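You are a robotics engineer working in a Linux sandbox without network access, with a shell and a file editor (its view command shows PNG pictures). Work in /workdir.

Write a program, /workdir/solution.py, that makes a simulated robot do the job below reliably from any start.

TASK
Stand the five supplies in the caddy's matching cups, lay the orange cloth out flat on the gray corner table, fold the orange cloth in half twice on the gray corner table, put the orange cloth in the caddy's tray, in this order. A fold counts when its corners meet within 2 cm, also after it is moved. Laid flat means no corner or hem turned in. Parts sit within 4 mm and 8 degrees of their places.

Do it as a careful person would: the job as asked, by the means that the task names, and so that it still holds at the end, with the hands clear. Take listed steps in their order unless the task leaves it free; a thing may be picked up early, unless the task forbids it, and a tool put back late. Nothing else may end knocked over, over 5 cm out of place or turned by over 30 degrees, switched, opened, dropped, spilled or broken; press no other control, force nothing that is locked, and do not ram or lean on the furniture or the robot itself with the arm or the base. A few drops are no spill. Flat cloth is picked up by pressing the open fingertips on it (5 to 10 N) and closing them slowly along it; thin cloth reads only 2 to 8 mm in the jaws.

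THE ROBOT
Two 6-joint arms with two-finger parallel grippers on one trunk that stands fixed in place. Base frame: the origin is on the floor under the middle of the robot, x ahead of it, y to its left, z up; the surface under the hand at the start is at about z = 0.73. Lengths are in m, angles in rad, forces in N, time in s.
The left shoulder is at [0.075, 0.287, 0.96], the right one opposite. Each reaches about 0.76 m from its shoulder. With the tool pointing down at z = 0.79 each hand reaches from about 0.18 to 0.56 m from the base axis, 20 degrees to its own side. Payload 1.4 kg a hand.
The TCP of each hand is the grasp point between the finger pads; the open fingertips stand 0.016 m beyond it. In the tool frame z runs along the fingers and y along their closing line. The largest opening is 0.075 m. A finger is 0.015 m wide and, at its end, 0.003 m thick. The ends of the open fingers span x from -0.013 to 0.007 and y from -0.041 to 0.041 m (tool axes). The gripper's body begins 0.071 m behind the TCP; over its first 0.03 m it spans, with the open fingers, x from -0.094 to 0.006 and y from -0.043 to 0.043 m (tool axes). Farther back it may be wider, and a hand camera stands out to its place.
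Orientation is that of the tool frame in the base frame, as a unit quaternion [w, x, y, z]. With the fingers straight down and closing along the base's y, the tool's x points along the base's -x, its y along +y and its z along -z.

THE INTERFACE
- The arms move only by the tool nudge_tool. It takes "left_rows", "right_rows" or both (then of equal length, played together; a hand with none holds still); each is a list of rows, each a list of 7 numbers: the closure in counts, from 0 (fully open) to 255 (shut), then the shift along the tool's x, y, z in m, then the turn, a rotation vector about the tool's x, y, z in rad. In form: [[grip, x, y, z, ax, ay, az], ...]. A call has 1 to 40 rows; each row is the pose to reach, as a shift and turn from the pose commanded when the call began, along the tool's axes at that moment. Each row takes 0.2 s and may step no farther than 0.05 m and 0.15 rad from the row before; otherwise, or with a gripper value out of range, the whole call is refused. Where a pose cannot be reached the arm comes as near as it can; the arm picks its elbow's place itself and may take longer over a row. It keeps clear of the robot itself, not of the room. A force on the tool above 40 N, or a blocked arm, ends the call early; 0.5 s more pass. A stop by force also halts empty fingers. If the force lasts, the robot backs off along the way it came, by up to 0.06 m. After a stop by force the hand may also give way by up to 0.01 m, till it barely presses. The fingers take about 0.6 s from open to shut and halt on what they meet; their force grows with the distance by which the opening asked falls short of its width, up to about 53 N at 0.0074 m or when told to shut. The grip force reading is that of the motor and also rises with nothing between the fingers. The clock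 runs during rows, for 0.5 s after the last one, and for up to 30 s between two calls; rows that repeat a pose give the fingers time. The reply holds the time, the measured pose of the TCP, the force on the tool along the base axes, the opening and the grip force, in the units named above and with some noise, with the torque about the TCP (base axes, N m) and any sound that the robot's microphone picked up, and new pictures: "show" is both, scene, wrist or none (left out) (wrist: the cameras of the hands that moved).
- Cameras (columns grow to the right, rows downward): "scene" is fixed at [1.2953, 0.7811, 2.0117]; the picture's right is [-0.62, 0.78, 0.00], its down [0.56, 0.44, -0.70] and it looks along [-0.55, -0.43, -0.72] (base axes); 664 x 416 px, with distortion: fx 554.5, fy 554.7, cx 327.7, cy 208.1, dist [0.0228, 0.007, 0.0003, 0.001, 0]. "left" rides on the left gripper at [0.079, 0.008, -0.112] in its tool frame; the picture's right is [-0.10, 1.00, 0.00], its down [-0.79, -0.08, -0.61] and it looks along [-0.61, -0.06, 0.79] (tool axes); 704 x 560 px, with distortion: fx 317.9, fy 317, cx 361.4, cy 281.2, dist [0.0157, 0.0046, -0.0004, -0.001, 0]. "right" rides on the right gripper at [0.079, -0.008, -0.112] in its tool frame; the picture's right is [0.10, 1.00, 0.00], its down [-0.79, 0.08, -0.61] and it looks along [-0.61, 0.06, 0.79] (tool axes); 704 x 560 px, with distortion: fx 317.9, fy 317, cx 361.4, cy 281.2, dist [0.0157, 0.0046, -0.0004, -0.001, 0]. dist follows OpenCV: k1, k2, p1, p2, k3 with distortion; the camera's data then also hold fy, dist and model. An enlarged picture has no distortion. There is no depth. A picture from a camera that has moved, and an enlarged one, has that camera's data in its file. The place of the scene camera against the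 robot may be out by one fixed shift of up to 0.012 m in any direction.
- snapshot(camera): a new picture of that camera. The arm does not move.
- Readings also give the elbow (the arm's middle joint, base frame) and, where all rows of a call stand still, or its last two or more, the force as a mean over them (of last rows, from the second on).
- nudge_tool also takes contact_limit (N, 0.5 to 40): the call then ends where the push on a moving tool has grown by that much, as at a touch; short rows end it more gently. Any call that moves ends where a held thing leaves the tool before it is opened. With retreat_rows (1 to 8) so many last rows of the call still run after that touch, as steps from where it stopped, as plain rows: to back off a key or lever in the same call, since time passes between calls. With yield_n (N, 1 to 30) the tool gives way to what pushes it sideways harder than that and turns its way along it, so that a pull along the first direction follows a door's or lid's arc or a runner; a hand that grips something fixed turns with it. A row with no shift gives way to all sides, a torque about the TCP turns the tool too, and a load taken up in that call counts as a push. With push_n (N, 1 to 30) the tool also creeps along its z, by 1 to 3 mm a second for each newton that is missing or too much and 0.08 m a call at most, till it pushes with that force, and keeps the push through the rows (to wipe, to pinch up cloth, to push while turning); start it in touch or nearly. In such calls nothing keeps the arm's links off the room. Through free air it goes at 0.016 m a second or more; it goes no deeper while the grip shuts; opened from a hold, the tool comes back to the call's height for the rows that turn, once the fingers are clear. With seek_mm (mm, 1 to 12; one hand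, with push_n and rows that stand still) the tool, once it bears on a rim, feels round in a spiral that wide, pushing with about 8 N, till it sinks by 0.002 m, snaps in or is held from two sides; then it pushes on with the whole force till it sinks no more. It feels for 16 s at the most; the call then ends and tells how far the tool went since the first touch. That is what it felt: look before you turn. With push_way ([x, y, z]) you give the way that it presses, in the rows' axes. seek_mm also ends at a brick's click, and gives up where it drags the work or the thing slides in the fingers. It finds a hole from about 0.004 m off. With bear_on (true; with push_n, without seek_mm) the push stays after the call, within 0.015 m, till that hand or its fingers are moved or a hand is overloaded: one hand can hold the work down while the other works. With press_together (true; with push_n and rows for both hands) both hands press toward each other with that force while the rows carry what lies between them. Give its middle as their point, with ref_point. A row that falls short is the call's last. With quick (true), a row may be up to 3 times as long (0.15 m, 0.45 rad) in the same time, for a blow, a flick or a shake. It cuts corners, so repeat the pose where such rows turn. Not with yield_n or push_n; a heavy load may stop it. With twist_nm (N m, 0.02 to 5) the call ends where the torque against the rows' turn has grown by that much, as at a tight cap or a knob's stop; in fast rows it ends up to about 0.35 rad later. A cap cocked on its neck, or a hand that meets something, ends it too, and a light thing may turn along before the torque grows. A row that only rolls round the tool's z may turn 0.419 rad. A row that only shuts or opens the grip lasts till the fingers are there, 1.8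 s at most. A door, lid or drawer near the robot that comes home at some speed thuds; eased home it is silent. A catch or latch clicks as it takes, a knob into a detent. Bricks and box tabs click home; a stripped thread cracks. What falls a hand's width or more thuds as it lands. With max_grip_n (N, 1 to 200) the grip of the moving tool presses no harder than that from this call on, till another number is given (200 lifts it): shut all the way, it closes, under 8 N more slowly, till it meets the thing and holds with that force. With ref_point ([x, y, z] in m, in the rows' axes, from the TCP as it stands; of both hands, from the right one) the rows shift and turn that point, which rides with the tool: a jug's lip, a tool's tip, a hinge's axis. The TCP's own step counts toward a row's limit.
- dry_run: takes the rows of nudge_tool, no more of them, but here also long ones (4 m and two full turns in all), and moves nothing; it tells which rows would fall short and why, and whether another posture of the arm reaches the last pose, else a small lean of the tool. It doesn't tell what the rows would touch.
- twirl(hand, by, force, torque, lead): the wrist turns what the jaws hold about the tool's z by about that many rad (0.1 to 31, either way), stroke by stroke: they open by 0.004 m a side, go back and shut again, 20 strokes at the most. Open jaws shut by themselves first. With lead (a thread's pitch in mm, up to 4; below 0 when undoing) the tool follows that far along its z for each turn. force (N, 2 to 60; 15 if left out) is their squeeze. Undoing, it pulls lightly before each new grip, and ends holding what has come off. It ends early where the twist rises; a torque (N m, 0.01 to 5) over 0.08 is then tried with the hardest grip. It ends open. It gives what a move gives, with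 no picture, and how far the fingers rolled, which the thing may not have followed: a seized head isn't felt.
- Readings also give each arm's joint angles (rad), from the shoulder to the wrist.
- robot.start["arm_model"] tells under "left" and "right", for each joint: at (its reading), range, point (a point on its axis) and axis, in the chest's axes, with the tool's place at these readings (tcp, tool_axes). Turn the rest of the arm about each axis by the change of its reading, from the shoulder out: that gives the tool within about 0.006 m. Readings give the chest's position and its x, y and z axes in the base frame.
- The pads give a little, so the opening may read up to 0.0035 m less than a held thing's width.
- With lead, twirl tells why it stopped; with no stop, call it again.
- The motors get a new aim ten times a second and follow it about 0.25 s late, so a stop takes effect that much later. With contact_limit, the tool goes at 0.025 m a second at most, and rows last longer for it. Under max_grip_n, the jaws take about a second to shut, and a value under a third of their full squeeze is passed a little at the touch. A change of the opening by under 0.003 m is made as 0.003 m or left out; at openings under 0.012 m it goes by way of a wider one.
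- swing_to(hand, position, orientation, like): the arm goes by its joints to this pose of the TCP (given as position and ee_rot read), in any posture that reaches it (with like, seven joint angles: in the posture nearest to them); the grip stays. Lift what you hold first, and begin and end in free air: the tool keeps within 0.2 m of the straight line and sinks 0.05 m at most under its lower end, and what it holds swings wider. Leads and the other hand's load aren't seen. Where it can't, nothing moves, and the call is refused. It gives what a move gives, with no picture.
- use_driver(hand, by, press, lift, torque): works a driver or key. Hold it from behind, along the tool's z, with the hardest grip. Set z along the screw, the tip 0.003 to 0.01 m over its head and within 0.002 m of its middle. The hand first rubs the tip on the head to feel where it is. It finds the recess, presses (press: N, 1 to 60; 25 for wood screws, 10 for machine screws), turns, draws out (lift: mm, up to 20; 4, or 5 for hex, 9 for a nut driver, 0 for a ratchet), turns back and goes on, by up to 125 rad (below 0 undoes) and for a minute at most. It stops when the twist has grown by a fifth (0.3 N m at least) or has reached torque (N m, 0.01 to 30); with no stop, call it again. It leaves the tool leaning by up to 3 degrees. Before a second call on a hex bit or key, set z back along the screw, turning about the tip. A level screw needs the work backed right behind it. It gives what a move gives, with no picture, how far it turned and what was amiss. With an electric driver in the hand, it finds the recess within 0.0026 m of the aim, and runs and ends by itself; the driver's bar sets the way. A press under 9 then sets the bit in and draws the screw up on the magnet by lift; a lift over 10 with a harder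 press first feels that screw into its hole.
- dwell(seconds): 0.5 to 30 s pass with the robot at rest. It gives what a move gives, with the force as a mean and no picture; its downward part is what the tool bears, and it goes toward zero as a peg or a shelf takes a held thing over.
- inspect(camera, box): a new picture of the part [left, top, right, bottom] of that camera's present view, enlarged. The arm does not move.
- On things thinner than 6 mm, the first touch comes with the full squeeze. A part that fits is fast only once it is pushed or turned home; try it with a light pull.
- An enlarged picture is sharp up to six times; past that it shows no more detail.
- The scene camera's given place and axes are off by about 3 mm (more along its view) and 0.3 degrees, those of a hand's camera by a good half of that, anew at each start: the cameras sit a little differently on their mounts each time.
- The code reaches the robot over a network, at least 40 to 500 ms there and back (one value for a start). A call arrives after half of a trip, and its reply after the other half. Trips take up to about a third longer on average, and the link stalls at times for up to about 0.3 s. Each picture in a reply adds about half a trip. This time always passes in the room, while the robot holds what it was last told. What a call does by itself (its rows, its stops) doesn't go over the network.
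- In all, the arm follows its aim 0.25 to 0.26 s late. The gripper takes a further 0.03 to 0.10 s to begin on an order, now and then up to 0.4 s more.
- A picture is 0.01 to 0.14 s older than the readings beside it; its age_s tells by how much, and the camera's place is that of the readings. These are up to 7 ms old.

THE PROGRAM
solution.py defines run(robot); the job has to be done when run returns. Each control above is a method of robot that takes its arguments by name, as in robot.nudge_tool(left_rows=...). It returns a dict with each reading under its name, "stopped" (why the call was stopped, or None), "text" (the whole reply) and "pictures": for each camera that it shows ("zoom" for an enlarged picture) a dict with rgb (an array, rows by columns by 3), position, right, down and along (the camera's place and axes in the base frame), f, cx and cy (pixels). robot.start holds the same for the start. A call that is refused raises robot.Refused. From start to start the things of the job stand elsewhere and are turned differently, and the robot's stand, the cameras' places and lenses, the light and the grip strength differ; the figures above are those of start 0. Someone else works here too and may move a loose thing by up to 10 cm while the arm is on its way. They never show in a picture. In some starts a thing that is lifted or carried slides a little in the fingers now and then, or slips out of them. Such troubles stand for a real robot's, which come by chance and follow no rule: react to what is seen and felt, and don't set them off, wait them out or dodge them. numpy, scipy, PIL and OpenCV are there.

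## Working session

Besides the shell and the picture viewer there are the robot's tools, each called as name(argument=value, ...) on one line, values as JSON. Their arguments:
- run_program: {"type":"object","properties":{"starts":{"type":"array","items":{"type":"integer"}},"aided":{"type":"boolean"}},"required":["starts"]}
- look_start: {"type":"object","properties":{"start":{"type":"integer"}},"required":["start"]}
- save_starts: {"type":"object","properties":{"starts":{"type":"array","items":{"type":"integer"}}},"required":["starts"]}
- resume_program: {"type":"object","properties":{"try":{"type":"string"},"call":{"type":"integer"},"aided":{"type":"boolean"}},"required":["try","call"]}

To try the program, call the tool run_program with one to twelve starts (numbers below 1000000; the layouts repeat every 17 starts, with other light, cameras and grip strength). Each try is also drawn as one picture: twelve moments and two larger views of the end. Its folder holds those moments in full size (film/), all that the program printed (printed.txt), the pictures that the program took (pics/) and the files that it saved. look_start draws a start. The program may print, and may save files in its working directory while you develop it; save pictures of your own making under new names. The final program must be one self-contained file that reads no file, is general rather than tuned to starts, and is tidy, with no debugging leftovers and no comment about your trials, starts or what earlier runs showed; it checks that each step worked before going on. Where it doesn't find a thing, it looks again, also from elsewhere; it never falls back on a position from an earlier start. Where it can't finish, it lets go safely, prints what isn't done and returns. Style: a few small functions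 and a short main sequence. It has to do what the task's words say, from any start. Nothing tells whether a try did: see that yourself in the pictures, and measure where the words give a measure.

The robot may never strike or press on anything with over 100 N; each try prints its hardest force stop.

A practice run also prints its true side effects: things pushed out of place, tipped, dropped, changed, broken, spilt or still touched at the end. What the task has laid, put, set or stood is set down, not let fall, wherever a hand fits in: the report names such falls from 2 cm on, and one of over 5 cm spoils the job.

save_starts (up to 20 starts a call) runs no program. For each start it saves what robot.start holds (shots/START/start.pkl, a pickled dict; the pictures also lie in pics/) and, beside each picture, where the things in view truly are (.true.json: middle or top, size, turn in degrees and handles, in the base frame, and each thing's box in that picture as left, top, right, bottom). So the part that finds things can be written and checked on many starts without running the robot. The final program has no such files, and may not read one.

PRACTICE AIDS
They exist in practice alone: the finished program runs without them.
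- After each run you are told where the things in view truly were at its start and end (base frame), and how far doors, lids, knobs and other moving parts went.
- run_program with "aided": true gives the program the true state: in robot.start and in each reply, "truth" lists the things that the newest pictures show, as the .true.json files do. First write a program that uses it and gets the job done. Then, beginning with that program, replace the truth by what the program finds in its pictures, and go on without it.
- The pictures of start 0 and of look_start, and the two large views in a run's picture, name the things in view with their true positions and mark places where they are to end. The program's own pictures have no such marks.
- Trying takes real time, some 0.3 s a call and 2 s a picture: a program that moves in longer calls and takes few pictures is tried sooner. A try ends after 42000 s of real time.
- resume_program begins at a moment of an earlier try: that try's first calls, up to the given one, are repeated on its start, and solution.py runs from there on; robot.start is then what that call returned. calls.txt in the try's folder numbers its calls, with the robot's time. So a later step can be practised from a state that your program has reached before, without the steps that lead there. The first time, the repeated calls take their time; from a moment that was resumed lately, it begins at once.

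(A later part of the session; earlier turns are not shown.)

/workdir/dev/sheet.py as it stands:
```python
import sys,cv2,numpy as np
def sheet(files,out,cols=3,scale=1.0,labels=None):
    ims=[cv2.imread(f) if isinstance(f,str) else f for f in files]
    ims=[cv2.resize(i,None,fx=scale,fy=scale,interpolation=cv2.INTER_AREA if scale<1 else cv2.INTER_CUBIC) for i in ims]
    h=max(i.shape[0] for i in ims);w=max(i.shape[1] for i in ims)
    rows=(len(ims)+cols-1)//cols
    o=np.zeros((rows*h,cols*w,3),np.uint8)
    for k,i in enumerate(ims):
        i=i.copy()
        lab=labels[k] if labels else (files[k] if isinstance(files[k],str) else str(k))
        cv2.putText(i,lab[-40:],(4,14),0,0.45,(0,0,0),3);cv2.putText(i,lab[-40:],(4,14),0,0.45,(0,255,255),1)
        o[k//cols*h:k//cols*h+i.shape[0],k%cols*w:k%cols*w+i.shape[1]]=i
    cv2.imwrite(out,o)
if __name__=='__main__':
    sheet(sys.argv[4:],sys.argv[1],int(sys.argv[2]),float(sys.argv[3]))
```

run_program(starts=[0,18,36,54,72,90,108,126,144,162,180,198], aided=true)

```text
start 0: the program ran to its end; ended at 350 s after 223 calls; force stops 0; side effects: none; picture: runs/026_start0/film.png
truly, at the start (base frame, m): green caddy middle [0.383, -0.144, 0.742], turned -97.0 degrees; alcohol bottle middle [0.412, -0.538, 0.748], turned -1.0 degrees; glue stick middle [0.354, -0.466, 0.778], turned -104.0 degrees; grease jar middle [0.279, -0.436, 0.758], turned -84.0 degrees; needle tube middle [0.349, -0.388, 0.773], turned -84.0 degrees; oil bottle middle [0.42, -0.341, 0.771], turned -84.0 degrees; orange cloth middle [0.554, 0.382, 0.731], its own corners [[0.41, 0.551, 0.731], [0.387, 0.249, 0.731], [0.689, 0.22, 0.731], [0.709, 0.519, 0.714]], 100% lying open; gray corner table top [0.456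, -0.085, 0.73], turned -90.0 degrees; caddy's tray top [0.348, -0.14, 0.734], turned -97.0 degrees; supplies board middle [0.349, -0.388, 0.736], turned -84.0 degrees; teal t-shirt middle [0.529, -0.59, 0.772], its own corners (two of the hem, then the upper outer ends) [[0.434, -0.6, 0.732], [0.55, -0.577, 0.731], [0.434, -0.664, 0.74], [0.452, -0.527, 0.733]], the middle of its top edge [0.613, -0.642, 0.74], 11% lying open
truly, at the end (base frame, m): green caddy middle [0.383, -0.144, 0.742], turned -97.0 degrees; alcohol bottle middle [0.412, -0.538, 0.748], turned -1.0 degrees; glue stick middle [0.354, -0.466, 0.778], turned -104.0 degrees; grease jar middle [0.279, -0.436, 0.758], turned -84.0 degrees; needle tube middle [0.349, -0.388, 0.773], turned -84.0 degrees; oil bottle middle [0.42, -0.341, 0.771], turned -84.0 degrees; orange cloth middle [0.381, -0.122, 0.748], its own corners [[0.292, -0.188, 0.74], [0.313, -0.184, 0.748], [0.44, -0.137, 0.739], [0.391, -0.103, 0.735]], 26% lying open; gray corner table top [0.456, -0.085, 0.73], turned -90.0 degrees; caddy's tray top [0.348, -0.14, 0.734], turned -97.0 degrees; supplies board middle [0.349, -0.388, 0.736], turned -84.0 degrees; teal t-shirt middle [0.529, -0.59, 0.772], its own corners (two of the hem, then the upper outer ends) [[0.434, -0.6, 0.732], [0.55, -0.577, 0.731], [0.434, -0.664, 0.74], [0.452, -0.527, 0.733]], the middle of its top edge [0.613, -0.642, 0.74], 11% lying open

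start 18: the program ran to its end; ended at 370 s after 216 calls; force stops 0; side effects: none; picture: runs/026_start18/film.png
truly, at the start (base frame, m): green caddy middle [0.437, -0.204, 0.742], turned -76.0 degrees; alcohol bottle middle [0.362, -0.483, 0.783], turned -87.0 degrees; glue stick middle [0.363, -0.407, 0.778], turned -93.0 degrees; grease jar middle [0.413, -0.549, 0.756], turned -146.0 degrees; needle tube middle [0.436, -0.451, 0.773], turned -93.0 degrees; oil bottle middle [0.513, -0.415, 0.771], turned -93.0 degrees; orange cloth middle [0.563, 0.342, 0.731], its own corners [[0.365, 0.441, 0.731], [0.461, 0.155, 0.731], [0.751, 0.246, 0.731], [0.655, 0.532, 0.733]], 100% lying open; gray corner table top [0.526, -0.156, 0.73], turned -90.0 degrees; caddy's tray top [0.403, -0.212, 0.734], turned -76.0 degrees; supplies board middle [0.436, -0.451, 0.736], turned -93.0 degrees; teal t-shirt middle [0.6, -0.661, 0.772], its own corners (two of the hem, then the upper outer ends) [[0.504, -0.671, 0.732], [0.621, -0.648, 0.731], [0.505, -0.735, 0.74], [0.523, -0.597, 0.733]], the middle of its top edge [0.683, -0.713, 0.74], 11% lying open
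truly, at the end (base frame, m): green caddy middle [0.437, -0.204, 0.742], turned -76.0 degrees; alcohol bottle middle [0.362, -0.483, 0.783], turned -87.0 degrees; glue stick middle [0.363, -0.407, 0.778], turned -93.0 degrees; grease jar middle [0.413, -0.549, 0.756], turned -146.0 degrees; needle tube middle [0.436, -0.451, 0.773], turned -93.0 degrees; oil bottle middle [0.513, -0.415, 0.771], turned -93.0 degrees; orange cloth middle [0.424, -0.218, 0.75], its own corners [[0.368, -0.275, 0.735], [0.433, -0.187, 0.758], [0.419, -0.143, 0.743], [0.381, -0.279, 0.736]], 21% lying open; gray corner table top [0.526, -0.156, 0.73], turned -90.0 degrees; caddy's tray top [0.403, -0.212, 0.734], turned -76.0 degrees; supplies board middle [0.436, -0.451, 0.736], turned -93.0 degrees

start 36: the program ran to its end; ended at 367 s after 233 calls; force stops 0; side effects: none; picture: runs/026_start36/film.png
truly, at the start (base frame, m): green caddy middle [0.367, -0.24, 0.742], turned -72.0 degrees; alcohol bottle middle [0.32, -0.617, 0.783], turned 25.0 degrees; glue stick middle [0.296, -0.568, 0.778], turned 34.0 degrees; grease jar middle [0.224, -0.615, 0.756], turned 144.0 degrees; needle tube middle [0.34, -0.543, 0.773], turned -102.0 degrees; oil bottle middle [0.422, -0.52, 0.771], turned -102.0 degrees; orange cloth middle [0.479, 0.28, 0.731], its own corners [[0.323, 0.438, 0.731], [0.322, 0.136, 0.731], [0.626, 0.129, 0.731], [0.626, 0.431, 0.733]], 100% lying open; gray corner table top [0.456, -0.226, 0.73], turned -90.0 degrees; caddy's tray top [0.333, -0.251, 0.734], turned -72.0 degrees; supplies board middle [0.34, -0.543, 0.736], turned -102.0 degrees
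truly, at the end (base frame, m): green caddy middle [0.367, -0.24, 0.742], turned -72.0 degrees; alcohol bottle middle [0.32, -0.617, 0.783], turned 25.0 degrees; glue stick middle [0.296, -0.568, 0.778], turned 34.0 degrees; grease jar middle [0.224, -0.615, 0.756], turned 144.0 degrees; needle tube middle [0.34, -0.543, 0.773], turned -102.0 degrees; oil bottle middle [0.422, -0.52, 0.771], turned -102.0 degrees; orange cloth middle [0.338, -0.244, 0.746], its own corners [[0.358, -0.233, 0.735], [0.292, -0.309, 0.735], [0.295, -0.317, 0.738], [0.366, -0.221, 0.735]], 22% lying open; gray corner table top [0.456, -0.226, 0.73], turned -90.0 degrees; caddy's tray top [0.333, -0.251, 0.734], turned -72.0 degrees; supplies board middle [0.34, -0.543, 0.736], turned -102.0 degrees

start 54: the program ran to its end; ended at 368 s after 238 calls; force stops 1, the hardest at 41 N; side effects: none; picture: runs/026_start54/film.png
truly, at the start (base frame, m): green caddy middle [0.33, -0.234, 0.742], turned -78.0 degrees; alcohol bottle middle [0.491, -0.486, 0.748], turned -91.0 degrees; glue stick middle [0.31, -0.553, 0.778], turned -151.0 degrees; grease jar middle [0.21, -0.584, 0.756], turned 16.0 degrees; needle tube middle [0.299, -0.495, 0.773], turned -94.0 degrees; oil bottle middle [0.336, -0.634, 0.74], turned -4.0 degrees; orange cloth middle [0.435, 0.264, 0.731], its own corners [[0.356, 0.471, 0.731], [0.233, 0.195, 0.731], [0.508, 0.066, 0.731], [0.63, 0.342, 0.733]], 100% lying open; gray corner table top [0.42, -0.191, 0.73], turned -90.0 degrees; caddy's tray top [0.296, -0.241, 0.734], turned -78.0 degrees; supplies board middle [0.299, -0.495, 0.736], turned -94.0 degrees; teal t-shirt middle [0.493, -0.696, 0.772], its own corners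 (two of the hem, then the upper outer ends) [[0.398, -0.706, 0.732], [0.515, -0.683, 0.731], [0.399, -0.77, 0.74], [0.417, -0.633, 0.733]], the middle of its top edge [0.577, -0.749, 0.74], 11% lying open
truly, at the end (base frame, m): green caddy middle [0.33, -0.234, 0.742], turned -78.0 degrees; alcohol bottle middle [0.491, -0.486, 0.748], turned -91.0 degrees; glue stick middle [0.31, -0.553, 0.778], turned -151.0 degrees; grease jar middle [0.21, -0.584, 0.756], turned 16.0 degrees; needle tube middle [0.299, -0.495, 0.773], turned -94.0 degrees; oil bottle middle [0.336, -0.634, 0.74], turned -4.0 degrees; orange cloth middle [0.31, -0.246, 0.752], its own corners [[0.367, -0.267, 0.735], [0.397, -0.299, 0.735], [0.405, -0.302, 0.75], [0.37, -0.253, 0.735]], 19% lying open; gray corner table top [0.42, -0.191, 0.73], turned -90.0 degrees; caddy's tray top [0.296, -0.241, 0.734], turned -78.0 degrees; supplies board middle [0.299, -0.495, 0.736], turned -94.0 degrees; teal t-shirt middle [0.493, -0.696, 0.772], its own corners (two of the hem, then the upper outer ends) [[0.398, -0.706, 0.732], [0.515, -0.683, 0.731], [0.399, -0.77, 0.74], [0.417, -0.633, 0.733]], the middle of its top edge [0.577, -0.749, 0.74], 11% lying open

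start 72: the program ran to its end; ended at 424 s after 224 calls; force stops 0; side effects: none; picture: runs/026_start72/film.png
truly, at the start (base frame, m): green caddy middle [0.433, -0.077, 0.742], turned -71.0 degrees; alcohol bottle middle [0.362, -0.584, 0.748], turned 0.0 degrees; glue stick middle [0.442, -0.556, 0.743], turned -178.0 degrees; grease jar middle [0.257, -0.513, 0.758], turned 166.0 degrees; needle tube middle [0.36, -0.433, 0.773], turned -87.0 degrees; oil bottle middle [0.433, -0.389, 0.771], turned -87.0 degrees; orange cloth middle [0.574, 0.335, 0.731], its own corners [[0.425, 0.499, 0.731], [0.411, 0.197, 0.731], [0.714, 0.177, 0.731], [0.728, 0.479, 0.733]], 100% lying open; gray corner table top [0.491, -0.12, 0.73], turned -90.0 degrees; caddy's tray top [0.4, -0.088, 0.734], turned -71.0 degrees; supplies board middle [0.361, -0.433, 0.736], turned -87.0 degrees
truly, at the end (base frame, m): green caddy middle [0.433, -0.077, 0.742], turned -71.0 degrees; alcohol bottle middle [0.362, -0.584, 0.748], turned 0.0 degrees; glue stick middle [0.442, -0.556, 0.743], turned -178.0 degrees; grease jar middle [0.257, -0.513, 0.758], turned 166.0 degrees; needle tube middle [0.36, -0.433, 0.773], turned -87.0 degrees; oil bottle middle [0.433, -0.389, 0.771], turned -87.0 degrees; orange cloth middle [0.404, -0.079, 0.746], its own corners [[0.371, -0.155, 0.735], [0.358, -0.171, 0.741], [0.373, -0.175, 0.751], [0.442, -0.056, 0.735]], 24% lying open; gray corner table top [0.491, -0.12, 0.73], turned -90.0 degrees; caddy's tray top [0.4, -0.088, 0.734], turned -71.0 degrees; supplies board middle [0.361, -0.433, 0.736], turned -87.0 degrees; teal t-shirt middle [0.564, -0.625, 0.772], its own corners (two of the hem, then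 the upper outer ends) [[0.469, -0.635, 0.732], [0.586, -0.613, 0.731], [0.47, -0.7, 0.74], [0.488, -0.562, 0.733]], the middle of its top edge [0.648, -0.678, 0.74], 11% lying open

start 90: the program ran to its end; ended at 389 s after 232 calls; force stops 0; side effects: none; picture: runs/026_start90/film.png
truly, at the start (base frame, m): green caddy middle [0.367, -0.172, 0.742], turned -87.0 degrees; alcohol bottle middle [0.51, -0.393, 0.748], turned -82.0 degrees; glue stick middle [0.253, -0.408, 0.778], turned -87.0 degrees; grease jar middle [0.258, -0.488, 0.758], turned -87.0 degrees; needle tube middle [0.33, -0.444, 0.773], turned -87.0 degrees; oil bottle middle [0.318, -0.507, 0.771], turned 61.0 degrees; orange cloth middle [0.467, 0.307, 0.731], its own corners [[0.262, 0.392, 0.731], [0.379, 0.113, 0.731], [0.661, 0.224, 0.731], [0.545, 0.503, 0.733]], 100% lying open; gray corner table top [0.456, -0.156, 0.73], turned -90.0 degrees; caddy's tray top [0.332, -0.174, 0.734], turned -87.0 degrees; supplies board middle [0.33, -0.444, 0.736], turned -87.0 degrees; teal t-shirt middle [0.529, -0.661, 0.772], its own corners (two of the hem, then the upper outer ends) [[0.434, -0.671, 0.732], [0.55, -0.648, 0.731], [0.434, -0.735, 0.74], [0.452, -0.597, 0.733]], the middle of its top edge [0.613, -0.713, 0.74], 11% lying open
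truly, at the end (base frame, m): green caddy middle [0.367, -0.172, 0.742], turned -87.0 degrees; alcohol bottle middle [0.51, -0.393, 0.748], turned -82.0 degrees; glue stick middle [0.253, -0.408, 0.778], turned -87.0 degrees; grease jar middle [0.258, -0.488, 0.758], turned -87.0 degrees; needle tube middle [0.33, -0.444, 0.773], turned -87.0 degrees; oil bottle middle [0.318, -0.507, 0.771], turned 61.0 degrees; orange cloth middle [0.332, -0.173, 0.745], its own corners [[0.277, -0.237, 0.738], [0.273, -0.252, 0.759], [0.293, -0.258, 0.75], [0.313, -0.219, 0.735]], 23% lying open; gray corner table top [0.456, -0.156, 0.73], turned -90.0 degrees; caddy's tray top [0.332, -0.174, 0.734], turned -87.0 degrees; supplies board middle [0.33, -0.444, 0.736], turned -87.0 degrees; teal t-shirt middle [0.529, -0.661, 0.772], its own corners (two of the hem, then the upper outer ends) [[0.434, -0.671, 0.732], [0.55, -0.648, 0.731], [0.434, -0.735, 0.74], [0.452, -0.597, 0.733]], the middle of its top edge [0.613, -0.713, 0.74], 11% lying open

start 108: the program ran to its end; ended at 348 s after 224 calls; force stops 0; side effects: none; picture: runs/026_start108/film.png
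truly, at the start (base frame, m): green caddy middle [0.414, -0.076, 0.742], turned -111.0 degrees; alcohol bottle middle [0.546, -0.496, 0.748], turned 86.0 degrees; glue stick middle [0.226, -0.506, 0.772], turned -94.0 degrees; grease jar middle [0.313, -0.508, 0.757], turned 144.0 degrees; needle tube middle [0.361, -0.42, 0.773], turned -90.0 degrees; oil bottle middle [0.436, -0.38, 0.771], turned -90.0 degrees; orange cloth middle [0.576, 0.319, 0.731], its own corners [[0.451, 0.501, 0.731], [0.396, 0.204, 0.731], [0.694, 0.144, 0.731], [0.748, 0.441, 0.733]], 100% lying open; gray corner table top [0.491, -0.12, 0.73], turned -90.0 degrees; caddy's tray top [0.381, -0.064, 0.734], turned -111.0 degrees; supplies board middle [0.361, -0.42, 0.736], turned -90.0 degrees; teal t-shirt middle [0.564, -0.625, 0.772], its own corners (two of the hem, then the upper outer ends) [[0.469, -0.635, 0.732], [0.586, -0.613, 0.731], [0.47, -0.7, 0.74], [0.488, -0.562, 0.733]], the middle of its top edge [0.648, -0.678, 0.74], 11% lying open
truly, at the end (base frame, m): green caddy middle [0.414, -0.076, 0.742], turned -111.0 degrees; alcohol bottle middle [0.546, -0.496, 0.748], turned 86.0 degrees; glue stick middle [0.226, -0.506, 0.772], turned -94.0 degrees; grease jar middle [0.313, -0.508, 0.757], turned 144.0 degrees; needle tube middle [0.361, -0.42, 0.773], turned -90.0 degrees; oil bottle middle [0.436, -0.38, 0.771], turned -90.0 degrees; orange cloth middle [0.44, -0.034, 0.753], its own corners [[0.307, -0.08, 0.735], [0.435, -0.037, 0.735], [0.427, 0.004, 0.735], [0.381, -0.104, 0.735]], 29% lying open; gray corner table top [0.491, -0.12, 0.73], turned -90.0 degrees; caddy's tray top [0.381, -0.064, 0.734], turned -111.0 degrees; supplies board middle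 [0.361, -0.42, 0.736], turned -90.0 degrees; teal t-shirt middle [0.564, -0.625, 0.772], its own corners (two of the hem, then the upper outer ends) [[0.469, -0.635, 0.732], [0.586, -0.613, 0.731], [0.47, -0.7, 0.74], [0.488, -0.562, 0.733]], the middle of its top edge [0.648, -0.678, 0.74], 11% lying open

start 126: the program ran to its end; ended at 427 s after 225 calls; force stops 0; side effects: none; picture: runs/026_start126/film.png
truly, at the start (base frame, m): green caddy middle [0.366, -0.118, 0.742], turned -70.0 degrees; alcohol bottle middle [0.396, -0.557, 0.777], turned -10.0 degrees; glue stick middle [0.458, -0.519, 0.778], turned -8.0 degrees; grease jar middle [0.238, -0.557, 0.752], turned 30.0 degrees; needle tube middle [0.364, -0.444, 0.773], turned -102.0 degrees; oil bottle middle [0.344, -0.509, 0.771], turned -2.0 degrees; orange cloth middle [0.465, 0.316, 0.731], its own corners [[0.301, 0.465, 0.731], [0.315, 0.163, 0.731], [0.619, 0.172, 0.731], [0.604, 0.474, 0.733]], 100% lying open; gray corner table top [0.456, -0.156, 0.73], turned -90.0 degrees; caddy's tray top [0.333, -0.13, 0.734], turned -70.0 degrees; supplies board middle [0.364, -0.444, 0.736], turned -102.0 degrees
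truly, at the end (base frame, m): green caddy middle [0.366, -0.118, 0.742], turned -70.0 degrees; alcohol bottle middle [0.396, -0.557, 0.777], turned -10.0 degrees; glue stick middle [0.458, -0.519, 0.778], turned -8.0 degrees; grease jar middle [0.238, -0.557, 0.752], turned 30.0 degrees; needle tube middle [0.364, -0.444, 0.773], turned -102.0 degrees; oil bottle middle [0.344, -0.509, 0.771], turned -2.0 degrees; orange cloth middle [0.334, -0.116, 0.748], its own corners [[0.35, -0.107, 0.737], [0.319, -0.201, 0.748], [0.303, -0.207, 0.744], [0.374, -0.083, 0.735]], 23% lying open; gray corner table top [0.456, -0.156, 0.73], turned -90.0 degrees; caddy's tray top [0.333, -0.13, 0.734], turned -70.0 degrees; supplies board middle [0.364, -0.444, 0.736], turned -102.0 degrees; teal t-shirt middle [0.529, -0.661, 0.772], its own corners (two of the hem, then the upper outer ends) [[0.434, -0.671, 0.732], [0.55, -0.648, 0.731], [0.434, -0.735, 0.74], [0.452, -0.597, 0.733]], the middle of its top edge [0.613, -0.713, 0.74], 11% lying open

start 144: the program ran to its end; ended at 351 s after 219 calls; force stops 0; side effects: none; picture: runs/026_start144/film.png
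truly, at the start (base frame, m): green caddy middle [0.349, -0.195, 0.742], turned -96.0 degrees; alcohol bottle middle [0.386, -0.565, 0.783], turned 32.0 degrees; glue stick middle [0.22, -0.447, 0.778], turned -90.0 degrees; grease jar middle [0.182, -0.56, 0.758], turned 28.0 degrees; needle tube middle [0.295, -0.487, 0.773], turned -90.0 degrees; oil bottle middle [0.295, -0.611, 0.74], turned 4.0 degrees; orange cloth middle [0.526, 0.305, 0.73], its own corners [[0.389, 0.48, 0.731], [0.354, 0.179, 0.731], [0.655, 0.138, 0.731], [0.662, 0.41, 0.674]], 100% lying open; gray corner table top [0.42, -0.191, 0.73], turned -90.0 degrees; caddy's tray top [0.315, -0.191, 0.734], turned -96.0 degrees; supplies board middle [0.295, -0.487, 0.736], turned -90.0 degrees; teal t-shirt middle [0.493, -0.696, 0.772], its own corners (two of the hem, then the upper outer ends) [[0.398, -0.706, 0.732], [0.515, -0.683, 0.731], [0.399, -0.77, 0.74], [0.417, -0.633, 0.733]], the middle of its top edge [0.577, -0.749, 0.74], 11% lying open
truly, at the end (base frame, m): green caddy middle [0.349, -0.195, 0.742], turned -96.0 degrees; alcohol bottle middle [0.386, -0.565, 0.783], turned 32.0 degrees; glue stick middle [0.22, -0.447, 0.778], turned -90.0 degrees; grease jar middle [0.182, -0.56, 0.758], turned 28.0 degrees; needle tube middle [0.295, -0.487, 0.773], turned -90.0 degrees; oil bottle middle [0.295, -0.611, 0.74], turned 4.0 degrees; orange cloth middle [0.328, -0.178, 0.745], its own corners [[0.253, -0.241, 0.738], [0.257, -0.255, 0.746], [0.396, -0.217, 0.765], [0.363, -0.167, 0.735]], 23% lying open; gray corner table top [0.42, -0.191, 0.73], turned -90.0 degrees; caddy's tray top [0.315, -0.191, 0.734], turned -96.0 degrees; supplies board middle [0.295, -0.487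, 0.736], turned -90.0 degrees; teal t-shirt middle [0.493, -0.696, 0.772], its own corners (two of the hem, then the upper outer ends) [[0.398, -0.706, 0.732], [0.515, -0.683, 0.731], [0.399, -0.77, 0.74], [0.417, -0.633, 0.733]], the middle of its top edge [0.577, -0.749, 0.74], 11% lying open

start 162: the program ran to its end; ended at 403 s after 221 calls; force stops 0; side effects: none; picture: runs/026_start162/film.png
truly, at the start (base frame, m): green caddy middle [0.37, -0.129, 0.742], turned -68.0 degrees; alcohol bottle middle [0.528, -0.44, 0.748], turned -96.0 degrees; glue stick middle [0.202, -0.548, 0.772], turned -51.0 degrees; grease jar middle [0.289, -0.539, 0.756], turned -14.0 degrees; needle tube middle [0.337, -0.444, 0.773], turned -87.0 degrees; oil bottle middle [0.419, -0.56, 0.765], turned -41.0 degrees; orange cloth middle [0.549, 0.335, 0.73], its own corners [[0.386, 0.485, 0.731], [0.4, 0.183, 0.731], [0.704, 0.192, 0.731], [0.672, 0.476, 0.689]], 100% lying open; gray corner table top [0.456, -0.156, 0.73], turned -90.0 degrees; caddy's tray top [0.337, -0.143, 0.734], turned -68.0 degrees; supplies board middle [0.337, -0.444, 0.736], turned -87.0 degrees; teal t-shirt middle [0.529, -0.661, 0.772], its own corners (two of the hem, then the upper outer ends) [[0.434, -0.671, 0.732], [0.55, -0.648, 0.731], [0.434, -0.735, 0.74], [0.452, -0.597, 0.733]], the middle of its top edge [0.613, -0.713, 0.74], 11% lying open
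truly, at the end (base frame, m): green caddy middle [0.37, -0.129, 0.742], turned -68.0 degrees; alcohol bottle middle [0.528, -0.44, 0.748], turned -96.0 degrees; glue stick middle [0.202, -0.548, 0.772], turned -51.0 degrees; grease jar middle [0.289, -0.539, 0.756], turned -14.0 degrees; needle tube middle [0.337, -0.444, 0.773], turned -87.0 degrees; oil bottle middle [0.419, -0.56, 0.765], turned -41.0 degrees; orange cloth middle [0.345, -0.144, 0.747], its own corners [[0.29, -0.214, 0.736], [0.296, -0.214, 0.779], [0.32, -0.214, 0.757], [0.321, -0.2, 0.737]], 23% lying open; gray corner table top [0.456, -0.156, 0.73], turned -90.0 degrees; caddy's tray top [0.337, -0.143, 0.734], turned -68.0 degrees; supplies board middle [0.337, -0.444, 0.736], turned -87.0 degrees; teal t-shirt middle [0.529, -0.661, 0.772], its own corners (two of the hem, then the upper outer ends) [[0.434, -0.671, 0.732], [0.55, -0.648, 0.731], [0.434, -0.735, 0.74], [0.452, -0.597, 0.733]], the middle of its top edge [0.613, -0.713, 0.74], 11% lying open

start 180: the program ran to its end; ended at 382 s after 218 calls; force stops 0; side effects: none; picture: runs/026_start180/film.png
truly, at the start (base frame, m): green caddy middle [0.381, -0.235, 0.742], turned -94.0 degrees; alcohol bottle middle [0.399, -0.608, 0.748], turned 179.0 degrees; glue stick middle [0.19, -0.554, 0.772], turned 122.0 degrees; grease jar middle [0.282, -0.534, 0.758], turned 28.0 degrees; needle tube middle [0.325, -0.455, 0.773], turned -90.0 degrees; oil bottle middle [0.452, -0.471, 0.765], turned 20.0 degrees; orange cloth middle [0.47, 0.351, 0.731], its own corners [[0.298, 0.491, 0.731], [0.33, 0.19, 0.731], [0.633, 0.217, 0.731], [0.6, 0.517, 0.733]], 100% lying open; gray corner table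 top [0.456, -0.156, 0.73], turned -90.0 degrees; caddy's tray top [0.346, -0.233, 0.734], turned -94.0 degrees; supplies board middle [0.325, -0.455, 0.736], turned -90.0 degrees; teal t-shirt middle [0.529, -0.661, 0.772], its own corners (two of the hem, then the upper outer ends) [[0.434, -0.671, 0.732], [0.55, -0.648, 0.731], [0.434, -0.735, 0.74], [0.452, -0.597, 0.733]], the middle of its top edge [0.613, -0.713, 0.74], 11% lying open
truly, at the end (base frame, m): green caddy middle [0.381, -0.235, 0.742], turned -94.0 degrees; alcohol bottle middle [0.399, -0.608, 0.748], turned 179.0 degrees; glue stick middle [0.19, -0.554, 0.772], turned 122.0 degrees; grease jar middle [0.282, -0.534, 0.758], turned 28.0 degrees; needle tube middle [0.325, -0.455, 0.773], turned -90.0 degrees; oil bottle middle [0.452, -0.471, 0.765], turned 20.0 degrees; orange cloth middle [0.338, -0.23, 0.748], its own corners [[0.288, -0.286, 0.735], [0.265, -0.287, 0.735], [0.261, -0.289, 0.747], [0.301, -0.274, 0.739]], 20% lying open; gray corner table top [0.456, -0.156, 0.73], turned -90.0 degrees; caddy's tray top [0.346, -0.233, 0.734], turned -94.0 degrees; supplies board middle [0.325, -0.455, 0.736], turned -90.0 degrees; teal t-shirt middle [0.529, -0.661, 0.772], its own corners (two of the hem, then the upper outer ends) [[0.434, -0.671, 0.732], [0.55, -0.648, 0.731], [0.434, -0.735, 0.74], [0.452, -0.597, 0.733]], the middle of its top edge [0.613, -0.713, 0.74], 11% lying open

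start 198: the program ran to its end; ended at 362 s after 232 calls; force stops 0; side effects: none; picture: runs/026_start198/film.png
truly, at the start (base frame, m): green caddy middle [0.324, -0.187, 0.742], turned -94.0 degrees; alcohol bottle middle [0.369, -0.512, 0.783], turned -86.0 degrees; glue stick middle [0.241, -0.617, 0.743], turned 4.0 degrees; grease jar middle [0.341, -0.571, 0.756], turned -36.0 degrees; needle tube middle [0.292, -0.477, 0.773], turned -86.0 degrees; oil bottle middle [0.428, -0.473, 0.765], turned 171.0 degrees; orange cloth middle [0.436, 0.296, 0.731], its own corners [[0.289, 0.461, 0.731], [0.272, 0.16, 0.731], [0.575, 0.137, 0.731], [0.591, 0.439, 0.733]], 100% lying open; gray corner table top [0.42, -0.191, 0.73], turned -90.0 degrees; caddy's tray top [0.289, -0.185, 0.734], turned -94.0 degrees; supplies board middle [0.292, -0.477, 0.736], turned -86.0 degrees; teal t-shirt middle [0.493, -0.696, 0.772], its own corners (two of the hem, then the upper outer ends) [[0.398, -0.706, 0.732], [0.515, -0.683, 0.731], [0.399, -0.77, 0.74], [0.417, -0.633, 0.733]], the middle of its top edge [0.577, -0.749, 0.74], 11% lying open
truly, at the end (base frame, m): green caddy middle [0.324, -0.187, 0.742], turned -94.0 degrees; alcohol bottle middle [0.369, -0.512, 0.783], turned -86.0 degrees; glue stick middle [0.241, -0.617, 0.743], turned 4.0 degrees; grease jar middle [0.341, -0.571, 0.756], turned -36.0 degrees; needle tube middle [0.292, -0.477, 0.773], turned -86.0 degrees; oil bottle middle [0.428, -0.473, 0.765], turned 171.0 degrees; orange cloth middle [0.274, -0.183, 0.75], its own corners [[0.247, -0.242, 0.735], [0.24, -0.275, 0.755], [0.246, -0.232, 0.735], [0.319, -0.161, 0.735]], 20% lying open; gray corner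 table top [0.42, -0.191, 0.73], turned -90.0 degrees; caddy's tray top [0.289, -0.185, 0.734], turned -94.0 degrees; supplies board middle [0.292, -0.477, 0.736], turned -86.0 degrees; teal t-shirt middle [0.493, -0.696, 0.772], its own corners (two of the hem, then the upper outer ends) [[0.398, -0.706, 0.732], [0.515, -0.683, 0.731], [0.399, -0.77, 0.74], [0.417, -0.633, 0.733]], the middle of its top edge [0.577, -0.749, 0.74], 11% lying open
```

```bash
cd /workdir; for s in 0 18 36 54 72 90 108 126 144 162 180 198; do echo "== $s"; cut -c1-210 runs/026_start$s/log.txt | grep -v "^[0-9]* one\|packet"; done
```

```text
== 0
48 inset 19 roll 0.65 [13,25] | depth 16 short 8 [13,35] | deep 21
97  pinch  [7,11] [[-3,-2,0],[0,1,3]] [2.5,2.5] [2.3,2.1]
100  drawn [18,-24,10,-31]
109  rolled [17,26]
125 fold1 [[-2,3],[-7,7]] top 13
174  seen [-5,8] [2,1] [[0,-4],[-5,-7]]
189  pinch  [9] [[-1,-1,0]] [4.2] [3.6]
201  pinch  [8] [[4,0,2]] [3.4] [2.9]
202 up [[-14,1,1],[-16,6,7]] [3.6,2.9] span 100
219 down [46,59] B [435,242] [0,0] tip [-24,-18,17] A [[-40,-10,24],[-36,-5,29]] B [[6,4],[5,-6]]
232 left A-B [-58,-23,14] B moved [27,3]
232 fold2 =100 [[30,15,1],[28,7,1],[3,6,21],[-60,-29,9]] top 35
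302  seen [-7,-2] [[4,-6],[10,0],[26,-11]] [-2,-2]
314  pinch  [12] [[2,2,1]] [3.2] [3.2]
328  pinch  [17] [[0,-2,-3]] [1.7] [1.7]
329 up4 [[-2,-7,1],[1,-1,-12],[22,3,7],[96,-13,-2]] span 110
350 tray =156 [[-67,-35,10],[32,50,5],[-46,-31,18],[81,16,9]] top 51
== 18
50 inset 24 roll 0.65 [13,25] | depth 16 short 0 [20,25] | deep 21
102  pinch  [9,14] [[-2,-2,-2],[0,1,4]] [2.4,2.4] [2.2,2.2]
105  drawn [11,-24,8,-33]
116  rolled [17,26]
127 fold1 [[-6,3],[-8,8]] top 15
180  seen [9,15] [-2,-4] [[-6,-6],[-13,-15]]
193  pinch  [9] [[2,0,-2]] [4.3] [3.8]
207  pinch  [11] [[2,1,1]] [1.4] [0.8]
208 up [[-22,-4,-6],[-29,-18,-22]] [3.8,0.8] span 95
228 down [48,54] B [438,220] [0,0] tip [-15,-16,15] A [[-36,-19,27],[-91,-66,47]] B [[1,7],[0,-7]]
241 left A-B [-78,-34,29] B moved [21,1]
241 fold2 =120 [[40,24,1],[39,11,1],[-19,2,21],[-58,-36,38]] top 44
315  seen [4,-1] [[-8,-11],[-6,1],[53,3]] [-4,-5]
330  pinch  [11] [[3,2,1]] [10.0] [8.9]
345  pinch  [15] [[-2,2,-3]] [1.9] [1.9]
346 up4 [[-14,-12,2],[-8,-8,1],[40,-1,17],[83,45,5]] span 102
370 tray =141 [[-32,-54,5],[-19,-58,6],[33,34,28],[19,78,13]] top 49
== 36
44 inset 19 roll 0.65 [13,25] | depth 21 short 4 [16,22] | deep 21
94  pinch  [8,12] [[-1,0,1],[0,2,4]] [2.3,2.6] [2.3,2.3]
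97  drawn [15,-22,10,-28]
107  rolled [17,32]
123 fold1 [[-4,6],[-5,8]] top 15
190  seen [4,15] [0,-1] [[7,8],[0,3]]
202  pinch  [12] [[0,1,0]] [3.4] [3.1]
213  pinch  [9] [[3,0,2]] [10.4] [7.8]
215 up [[-14,10,9],[-17,13,7]] [3.1,7.5] span 86
232 down [43,59] B [430,276] [-1,0] tip [-24,-23,16] A [[-30,-11,37],[-34,-4,38]] B [[9,2],[7,-9]]
249 left A-B [6,12,32] B moved [12,-6]
249 fold2 =38 [[-2,-1,3],[-4,-11,1],[2,13,30],[3,-1,38]] top 52
316  seen [2,8] [[23,12],[28,21],[0,-1],[4,6]] [-4,-6]
328  pinch  [14] [[6,2,2]] [3.9] [3.6]
343  pinch  [16] [[0,-1,-1]] [2.6] [2.3]
344 up4 [[1,4,-11],[6,-1,-11],[-7,-6,1],[-3,-1,2]] span 91
367 tray =119 [[30,37,5],[38,49,5],[-36,-39,5],[-33,-47,8]] top 50
== 54
47 inset 24 roll 0.65 [13,25] | depth 21 short 8 [13,35] | deep 27
98  pinch  [13,10] [[1,2,8],[-1,1,3]] [2.2,2.5] [1.9,2.2]
101  drawn [19,-16,20,-31]
112  rolled [18,26]
123 fold1 [[-3,5],[-7,8]] top 17
192  seen [3,17] [1,0] [[7,4],[1,1]]
205  pinch  [12] [[2,6,7]] [2.8] [2.5]
220  pinch  [6] [[0,0,1]] [4.3] [3.4]
221 up [[-21,7,8],[-19,11,-2]] [2.5,3.4] span 83
238 down [46,65] B [424,263] [0,0] tip [-28,-25,14] A [[-47,-11,33],[-55,-6,27]] B [[-1,11],[-1,-1]]
251 left A-B [-10,-2,17] B moved [15,-7]
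251 fold2 =26 [[4,7,1],[6,-6,1],[-1,4,16],[-9,-6,20]] top 42
315  seen [2,26] [] [2,2]
326  pinch  [12] [[6,-1,2]] [3.4] [3.1]
343  pinch  [2] [[4,16,21]] [0.0] [0.0]
344 up4 [[98,-70,-48],[87,-64,-48],[113,-65,-36],[104,-55,-31]] span 64
368 tray =62 [[-18,13,5],[-15,27,5],[12,-19,5],[20,-22,20]] top 49
== 72
56 inset 19 roll 0.65 [20,0] | depth 16 short 0 [20,25] | deep 27
115  pinch  [10,11] [[0,2,4],[0,1,3]] [2.1,2.6] [2.1,2.6]
119  drawn [18,-18,19,-26]
131  rolled [13,32]
146 fold1 [[-5,5],[-10,6]] top 15
204  seen [7,13] [0,-2] [[1,11],[-5,6]]
222  pinch  [12] [[1,2,4]] [3.1] [2.9]
238  pinch  [8] [[-1,1,0]] [3.1] [2.6]
240 up [[-9,10,2],[-8,10,7]] [2.9,2.6] span 96
262 down [31,59] B [438,277] [0,0] tip [-15,-17,15] A [[-27,0,23],[-23,-1,23]] B [[1,10],[2,-3]]
278 left A-B [-18,4,27] B moved [27,-12]
278 fold2 =38 [[10,4,1],[9,-8,1],[-14,2,31],[-5,1,25]] top 36
359  seen [11,18] [[-7,-5],[-3,8],[-15,-5],[-1,-4]] [-7,-7]
374  pinch  [13] [[-1,3,1]] [4.7] [4.2]
392  pinch  [14] [[-2,-3,3]] [3.9] [3.6]
394 up4 [[-9,0,-5],[-2,5,-6],[-15,-3,9],[-14,-4,7]] span 91
423 tray =142 [[-15,-16,5],[56,83,5],[-28,-32,11],[-13,-36,21]] top 52
== 90
49 inset 24 roll 0.65 [20,0] | depth 16 short 4 [16,22] | deep 27
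96  pinch  [9,14] [[0,1,0],[-1,1,5]] [2.2,2.5] [2.2,2.2]
99  drawn [14,-22,9,-29]
110  rolled [17,26]
120 fold1 [[-6,3],[-8,8]] top 15
191  seen [3,18] [4,5] [[3,7],[-3,-1]]
204  pinch  [11] [[-1,1,1]] [3.1] [3.1]
219  pinch  [15] [[-1,0,2]] [2.2] [2.2]
220 up [[-9,12,-2],[-3,7,-2]] [3.1,2.2] span 102
236 down [45,59] B [444,253] [0,0] tip [-20,-18,15] A [[-37,0,18],[-35,-5,13]] B [[8,3],[20,-15]]
260 left A-B [-33,1,19] B moved [38,-25]
260 fold2 =46 [[11,11,1],[22,-12,1],[-13,11,19],[-20,-11,20]] top 40
333  seen [1,2] [[1,2],[-1,26],[12,-7],[25,-13]] [-1,-1]
345  pinch  [15] [[5,-1,3]] [4.2] [3.9]
360  pinch  [13] [[0,-1,1]] [5.3] [4.8]
361 up4 [[-10,-1,0],[2,21,-10],[-21,-5,28],[-18,-9,14]] span 108
389 tray =57 [[-12,5,8],[24,22,5],[-16,-11,29],[4,-17,20]] top 47
== 108
47 inset 19 roll 0.65 [20,0] | depth 21 short 8 [13,35] | deep 21
96  pinch  [10,10] [[-1,0,1],[-4,-1,2]] [2.4,1.4] [2.0,1.4]
99  drawn [20,-23,16,-39]
110  rolled [15,26]
120 fold1 [[-2,-10],[-37,54]] top 22
168  seen [2,9] [0,-2] [[-4,-2],[1,-4]]
182  pinch  [10] [[0,-3,1]] [3.4] [3.1]
196  pinch  [10] [[0,3,-1]] [3.1] [2.4]
197 up [[-7,4,0],[-4,2,5]] [3.1,2.4] span 104
213 down [50,65] B [397,298] [3,0] tip [-28,-22,15] A [[-45,-12,20],[-40,-14,19]] B [[31,26],[-19,-22]]
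227 left A-B [-40,-21,28] B moved [15,-6]
227 fold2 =84 [[42,37,1],[-1,-16,3],[-20,-12,31],[-20,-10,30]] top 44
295  seen [0,-3] [[-2,-2],[60,26],[76,7],[77,9]] [-4,-4]
307  pinch  [13] [[0,1,0]] [4.8] [3.7]
325  pinch  [14] [[-2,-1,-1]] [1.7] STOP [13] [1.7] [1.7]
326 up4 [[0,0,-2],[43,2,2],[63,-9,16],[65,-9,16]] span 102
348 tray =146 [[-81,-26,5],[-7,-50,5],[47,17,5],[39,58,5]] top 55
== 126
56 inset 24 roll 0.65 [20,0] | depth 21 short 0 [20,25] | deep 21
114  pinch  [9,13] [[1,-3,1],[-1,1,4]] [2.3,2.3] [2.3,2.0]
118  drawn [24,-21,12,-28]
131  rolled [9,26]
141 fold1 [[-6,4],[-6,6]] top 15
201  seen [3,17] [2,0] [[2,9],[-4,4]]
216  pinch  [10] [[3,2,1]] [3.2] [3.2]
232  pinch  [13] [[2,0,2]] [3.2] [2.9]
234 up [[-10,9,0],[-9,11,6]] [3.2,2.9] span 90
257 down [40,59] B [435,248] [0,0] tip [-22,-22,15] A [[-34,-7,21],[-29,-6,23]] B [[4,7],[3,-2]]
277 left A-B [-35,-2,30] B moved [34,-8]
277 fold2 =51 [[19,5,2],[16,-3,1],[-21,-2,34],[-13,-1,29]] top 34
360  seen [-2,2] [[-1,3],[4,9],[-1,6],[11,10]] [-4,-3]
376  pinch  [14] [[5,1,3]] [11.3] [8.7]
395  pinch  [14] [[-1,-4,-1]] [1.7] [1.4]
396 up4 [[-11,6,-6],[-6,13,-7],[8,14,19],[-1,3,20]] span 109
426 tray =143 [[13,42,7],[37,66,5],[-18,-52,18],[-34,-57,14]] top 56
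== 144
47 inset 19 roll 0.35 [16,25] | depth 16 short 4 [16,22] | deep 21
93  pinch  [11,12] [[0,1,4],[0,1,3]] [2.3,2.7] [1.9,2.3]
96  drawn [18,-18,13,-29]
106  rolled [12,20]
117 fold1 [[-2,3],[-9,4]] top 14
165  seen [4,15] [-2,-2] [[6,8],[2,5]]
180  pinch  [17] [[-2,-2,3]] [3.0] [3.0]
193  pinch  [20] [[-1,0,2]] [2.3] [1.9]
194 up [[-1,7,-1],[-1,8,-4]] [3.0,1.9] span 107
211 down [44,54] B [452,245] [0,0] tip [-18,-16,16] A [[-21,-5,17],[-23,-5,16]] B [[7,8],[17,-11]]
224 MOVE fell short
228 left A-B [-21,-4,17] B moved [34,-15]
228 fold2 =32 [[5,12,1],[17,-7,1],[-10,1,18],[-11,-4,18]] top 49
296  seen [-1,4] [[-1,0],[-5,22],[13,5],[17,7]] [1,0]
309  pinch  [14] [[6,0,3]] [4.9] [4.2]
323  pinch  [18] [[2,1,2]] [1.9] [1.9]
325 up4 [[-2,1,-5],[-13,22,-10],[-5,-1,9],[17,1,13]] span 108
351 tray =147 [[-64,-21,8],[46,53,5],[-60,-35,16],[79,3,35]] top 64
== 162
51 inset 24 roll 0.35 [16,25] | depth 16 short 8 [13,35] | deep 27
107  pinch  [5,11] [[-3,-2,1],[0,0,2]] [1.8,2.3] [1.6,2.1]
110  drawn [18,-29,11,-29]
122  rolled [13,20]
138 fold1 [[-1,0],[-38,7]] top 17
192  seen [2,3] [-2,-1] [[1,0],[0,-2]]
205  pinch  [9] [[2,4,1]] [5.5] [3.0]
219  pinch  [14] [[1,1,1]] [1.8] [1.8]
221 up [[1,1,-1],[0,2,-2]] [3.0,1.8] span 106
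241 down [30,59] B [444,214] [0,0] tip [-24,-17,15] A [[-33,-11,15],[-35,-9,15]] B [[5,27],[-5,1]]
265 left A-B [-24,-20,31] B moved [36,8]
265 fold2 =64 [[20,22,1],[5,-1,1],[-3,-6,27],[-21,-14,36]] top 40
343  seen [3,1] [[-2,-5],[19,13],[8,21],[35,15]] [-3,-4]
358  pinch  [14] [[3,2,3]] [4.6] [4.1]
373  pinch  [11] [[0,3,-1]] [3.0] [2.5]
375 up4 [[-19,-16,0],[6,2,-3],[6,2,52],[3,1,27]] span 89
403 tray =50 [[-17,-3,6],[14,11,7],[-11,-3,49],[13,-3,27]] top 54
== 180
50 inset 19 roll 0.35 [16,25] | depth 21 short 0 [20,25] | deep 27
102  pinch  [10,13] [[0,1,4],[-1,2,3]] [2.2,2.4] [1.9,2.2]
105  drawn [14,-19,12,-26]
116  rolled [12,20]
127 fold1 [[-2,3],[-36,7]] top 18
181  seen [0,3] [-2,-4] [[1,0],[-3,-3]]
195  pinch  [13] [[0,3,3]] [3.4] [3.4]
210  pinch  [12] [[2,1,1]] [10.3] [3.1]
211 up [[-12,10,4],[-13,9,0]] [3.4,3.1] span 94
232 down [49,59] B [414,260] [0,0] tip [-22,-22,16] A [[-33,-6,30],[-35,-8,30]] B [[12,14],[0,-14]]
251 left A-B [5,10,20] B moved [29,-5]
251 fold2 =36 [[6,8,1],[-11,-17,1],[12,6,18],[-7,4,24]] top 29
322  seen [6,11] [[-1,-10],[20,10],[-10,-6],[3,-6]] [-1,0]
339  pinch  [14] [[3,-1,4]] [5.5] [4.6]
356  pinch  [14] [[0,2,3]] [6.7] [6.7]
357 up4 [[-18,-19,-4],[-9,-12,-4],[-35,-15,-9],[-33,-23,9]] span 75
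381 tray =43 [[9,-2,5],[22,10,9],[-14,-3,5],[-18,-5,17]] top 53
== 198
48 inset 24 roll 0.35 [16,25] | depth 21 short 4 [16,22] | deep 27
97  pinch  [12,12] [[2,2,2],[0,1,4]] [2.2,2.4] [2.0,2.4]
100  drawn [18,-18,11,-29]
109  rolled [12,20]
121 fold1 [[-2,1],[-12,5]] top 13
189  seen [0,13] [-1,-2] [[0,6],[-3,2]]
201  pinch  [12] [[4,5,2]] [3.0] [3.0]
215  pinch  [10] [[6,-1,3]] [4.0] [3.4]
216 up [[-7,8,22],[-24,21,-6]] [3.0,3.4] span 80
232 down [47,65] B [415,269] [1,0] tip [-25,-22,14] A [[-21,-8,33],[-45,-7,40]] B [[1,6],[2,-6]]
245 left A-B [-46,16,29] B moved [24,-9]
245 fold2 =75 [[24,-2,1],[23,-14,1],[-3,20,24],[-43,-3,36]] top 46
314  seen [5,12] [[-19,21],[-14,32],[-2,-9],[58,-7]] [-3,-6]
326  pinch  [15] [[3,3,3]] [10.0] [7.2]
340  pinch  [12] [[3,3,2]] [5.0] [4.4]
341 up4 [[-21,-2,-8],[-22,11,-9],[-20,-38,16],[3,5,-4]] span 106
362 tray =140 [[-16,-14,5],[56,66,5],[-23,-48,25],[-17,-5,5]] top 64
```

```bash
cd /workdir; ls runs/026_start54/ runs/026_start144/ | head -60; python dev/sheet.py dev/s1.png 4 0.55 runs/026_start{54,144,72,126}/z*_{up,down,left,tray}.jpg 2>&1 | tail -1
```

```text
runs/026_start144/:
calls.txt
dry.txt
film
film.png
log.txt
pics
printed.txt
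solution.py
trace.txt
views.pkl
z01_flat.jpg
z02_drawn.jpg
z03_fold1.jpg
z04_before.jpg
z05_up.jpg
z06_apex.jpg
z07_near.jpg
z08_down.jpg
z09_left.jpg
z10_fold2.jpg
z11_before.jpg
z12_up4.jpg
z13_tray.jpg

runs/026_start54/:
calls.txt
dry.txt
film
film.png
log.txt
pics
printed.txt
solution.py
trace.txt
views.pkl
z01_flat.jpg
z02_drawn.jpg
z03_fold1.jpg
z04_before.jpg
z05_up.jpg
z06_apex.jpg
z07_near.jpg
z08_down.jpg
z09_left.jpg
z10_fold2.jpg
z11_before.jpg
z12_up4.jpg
z13_tray.jpg
```

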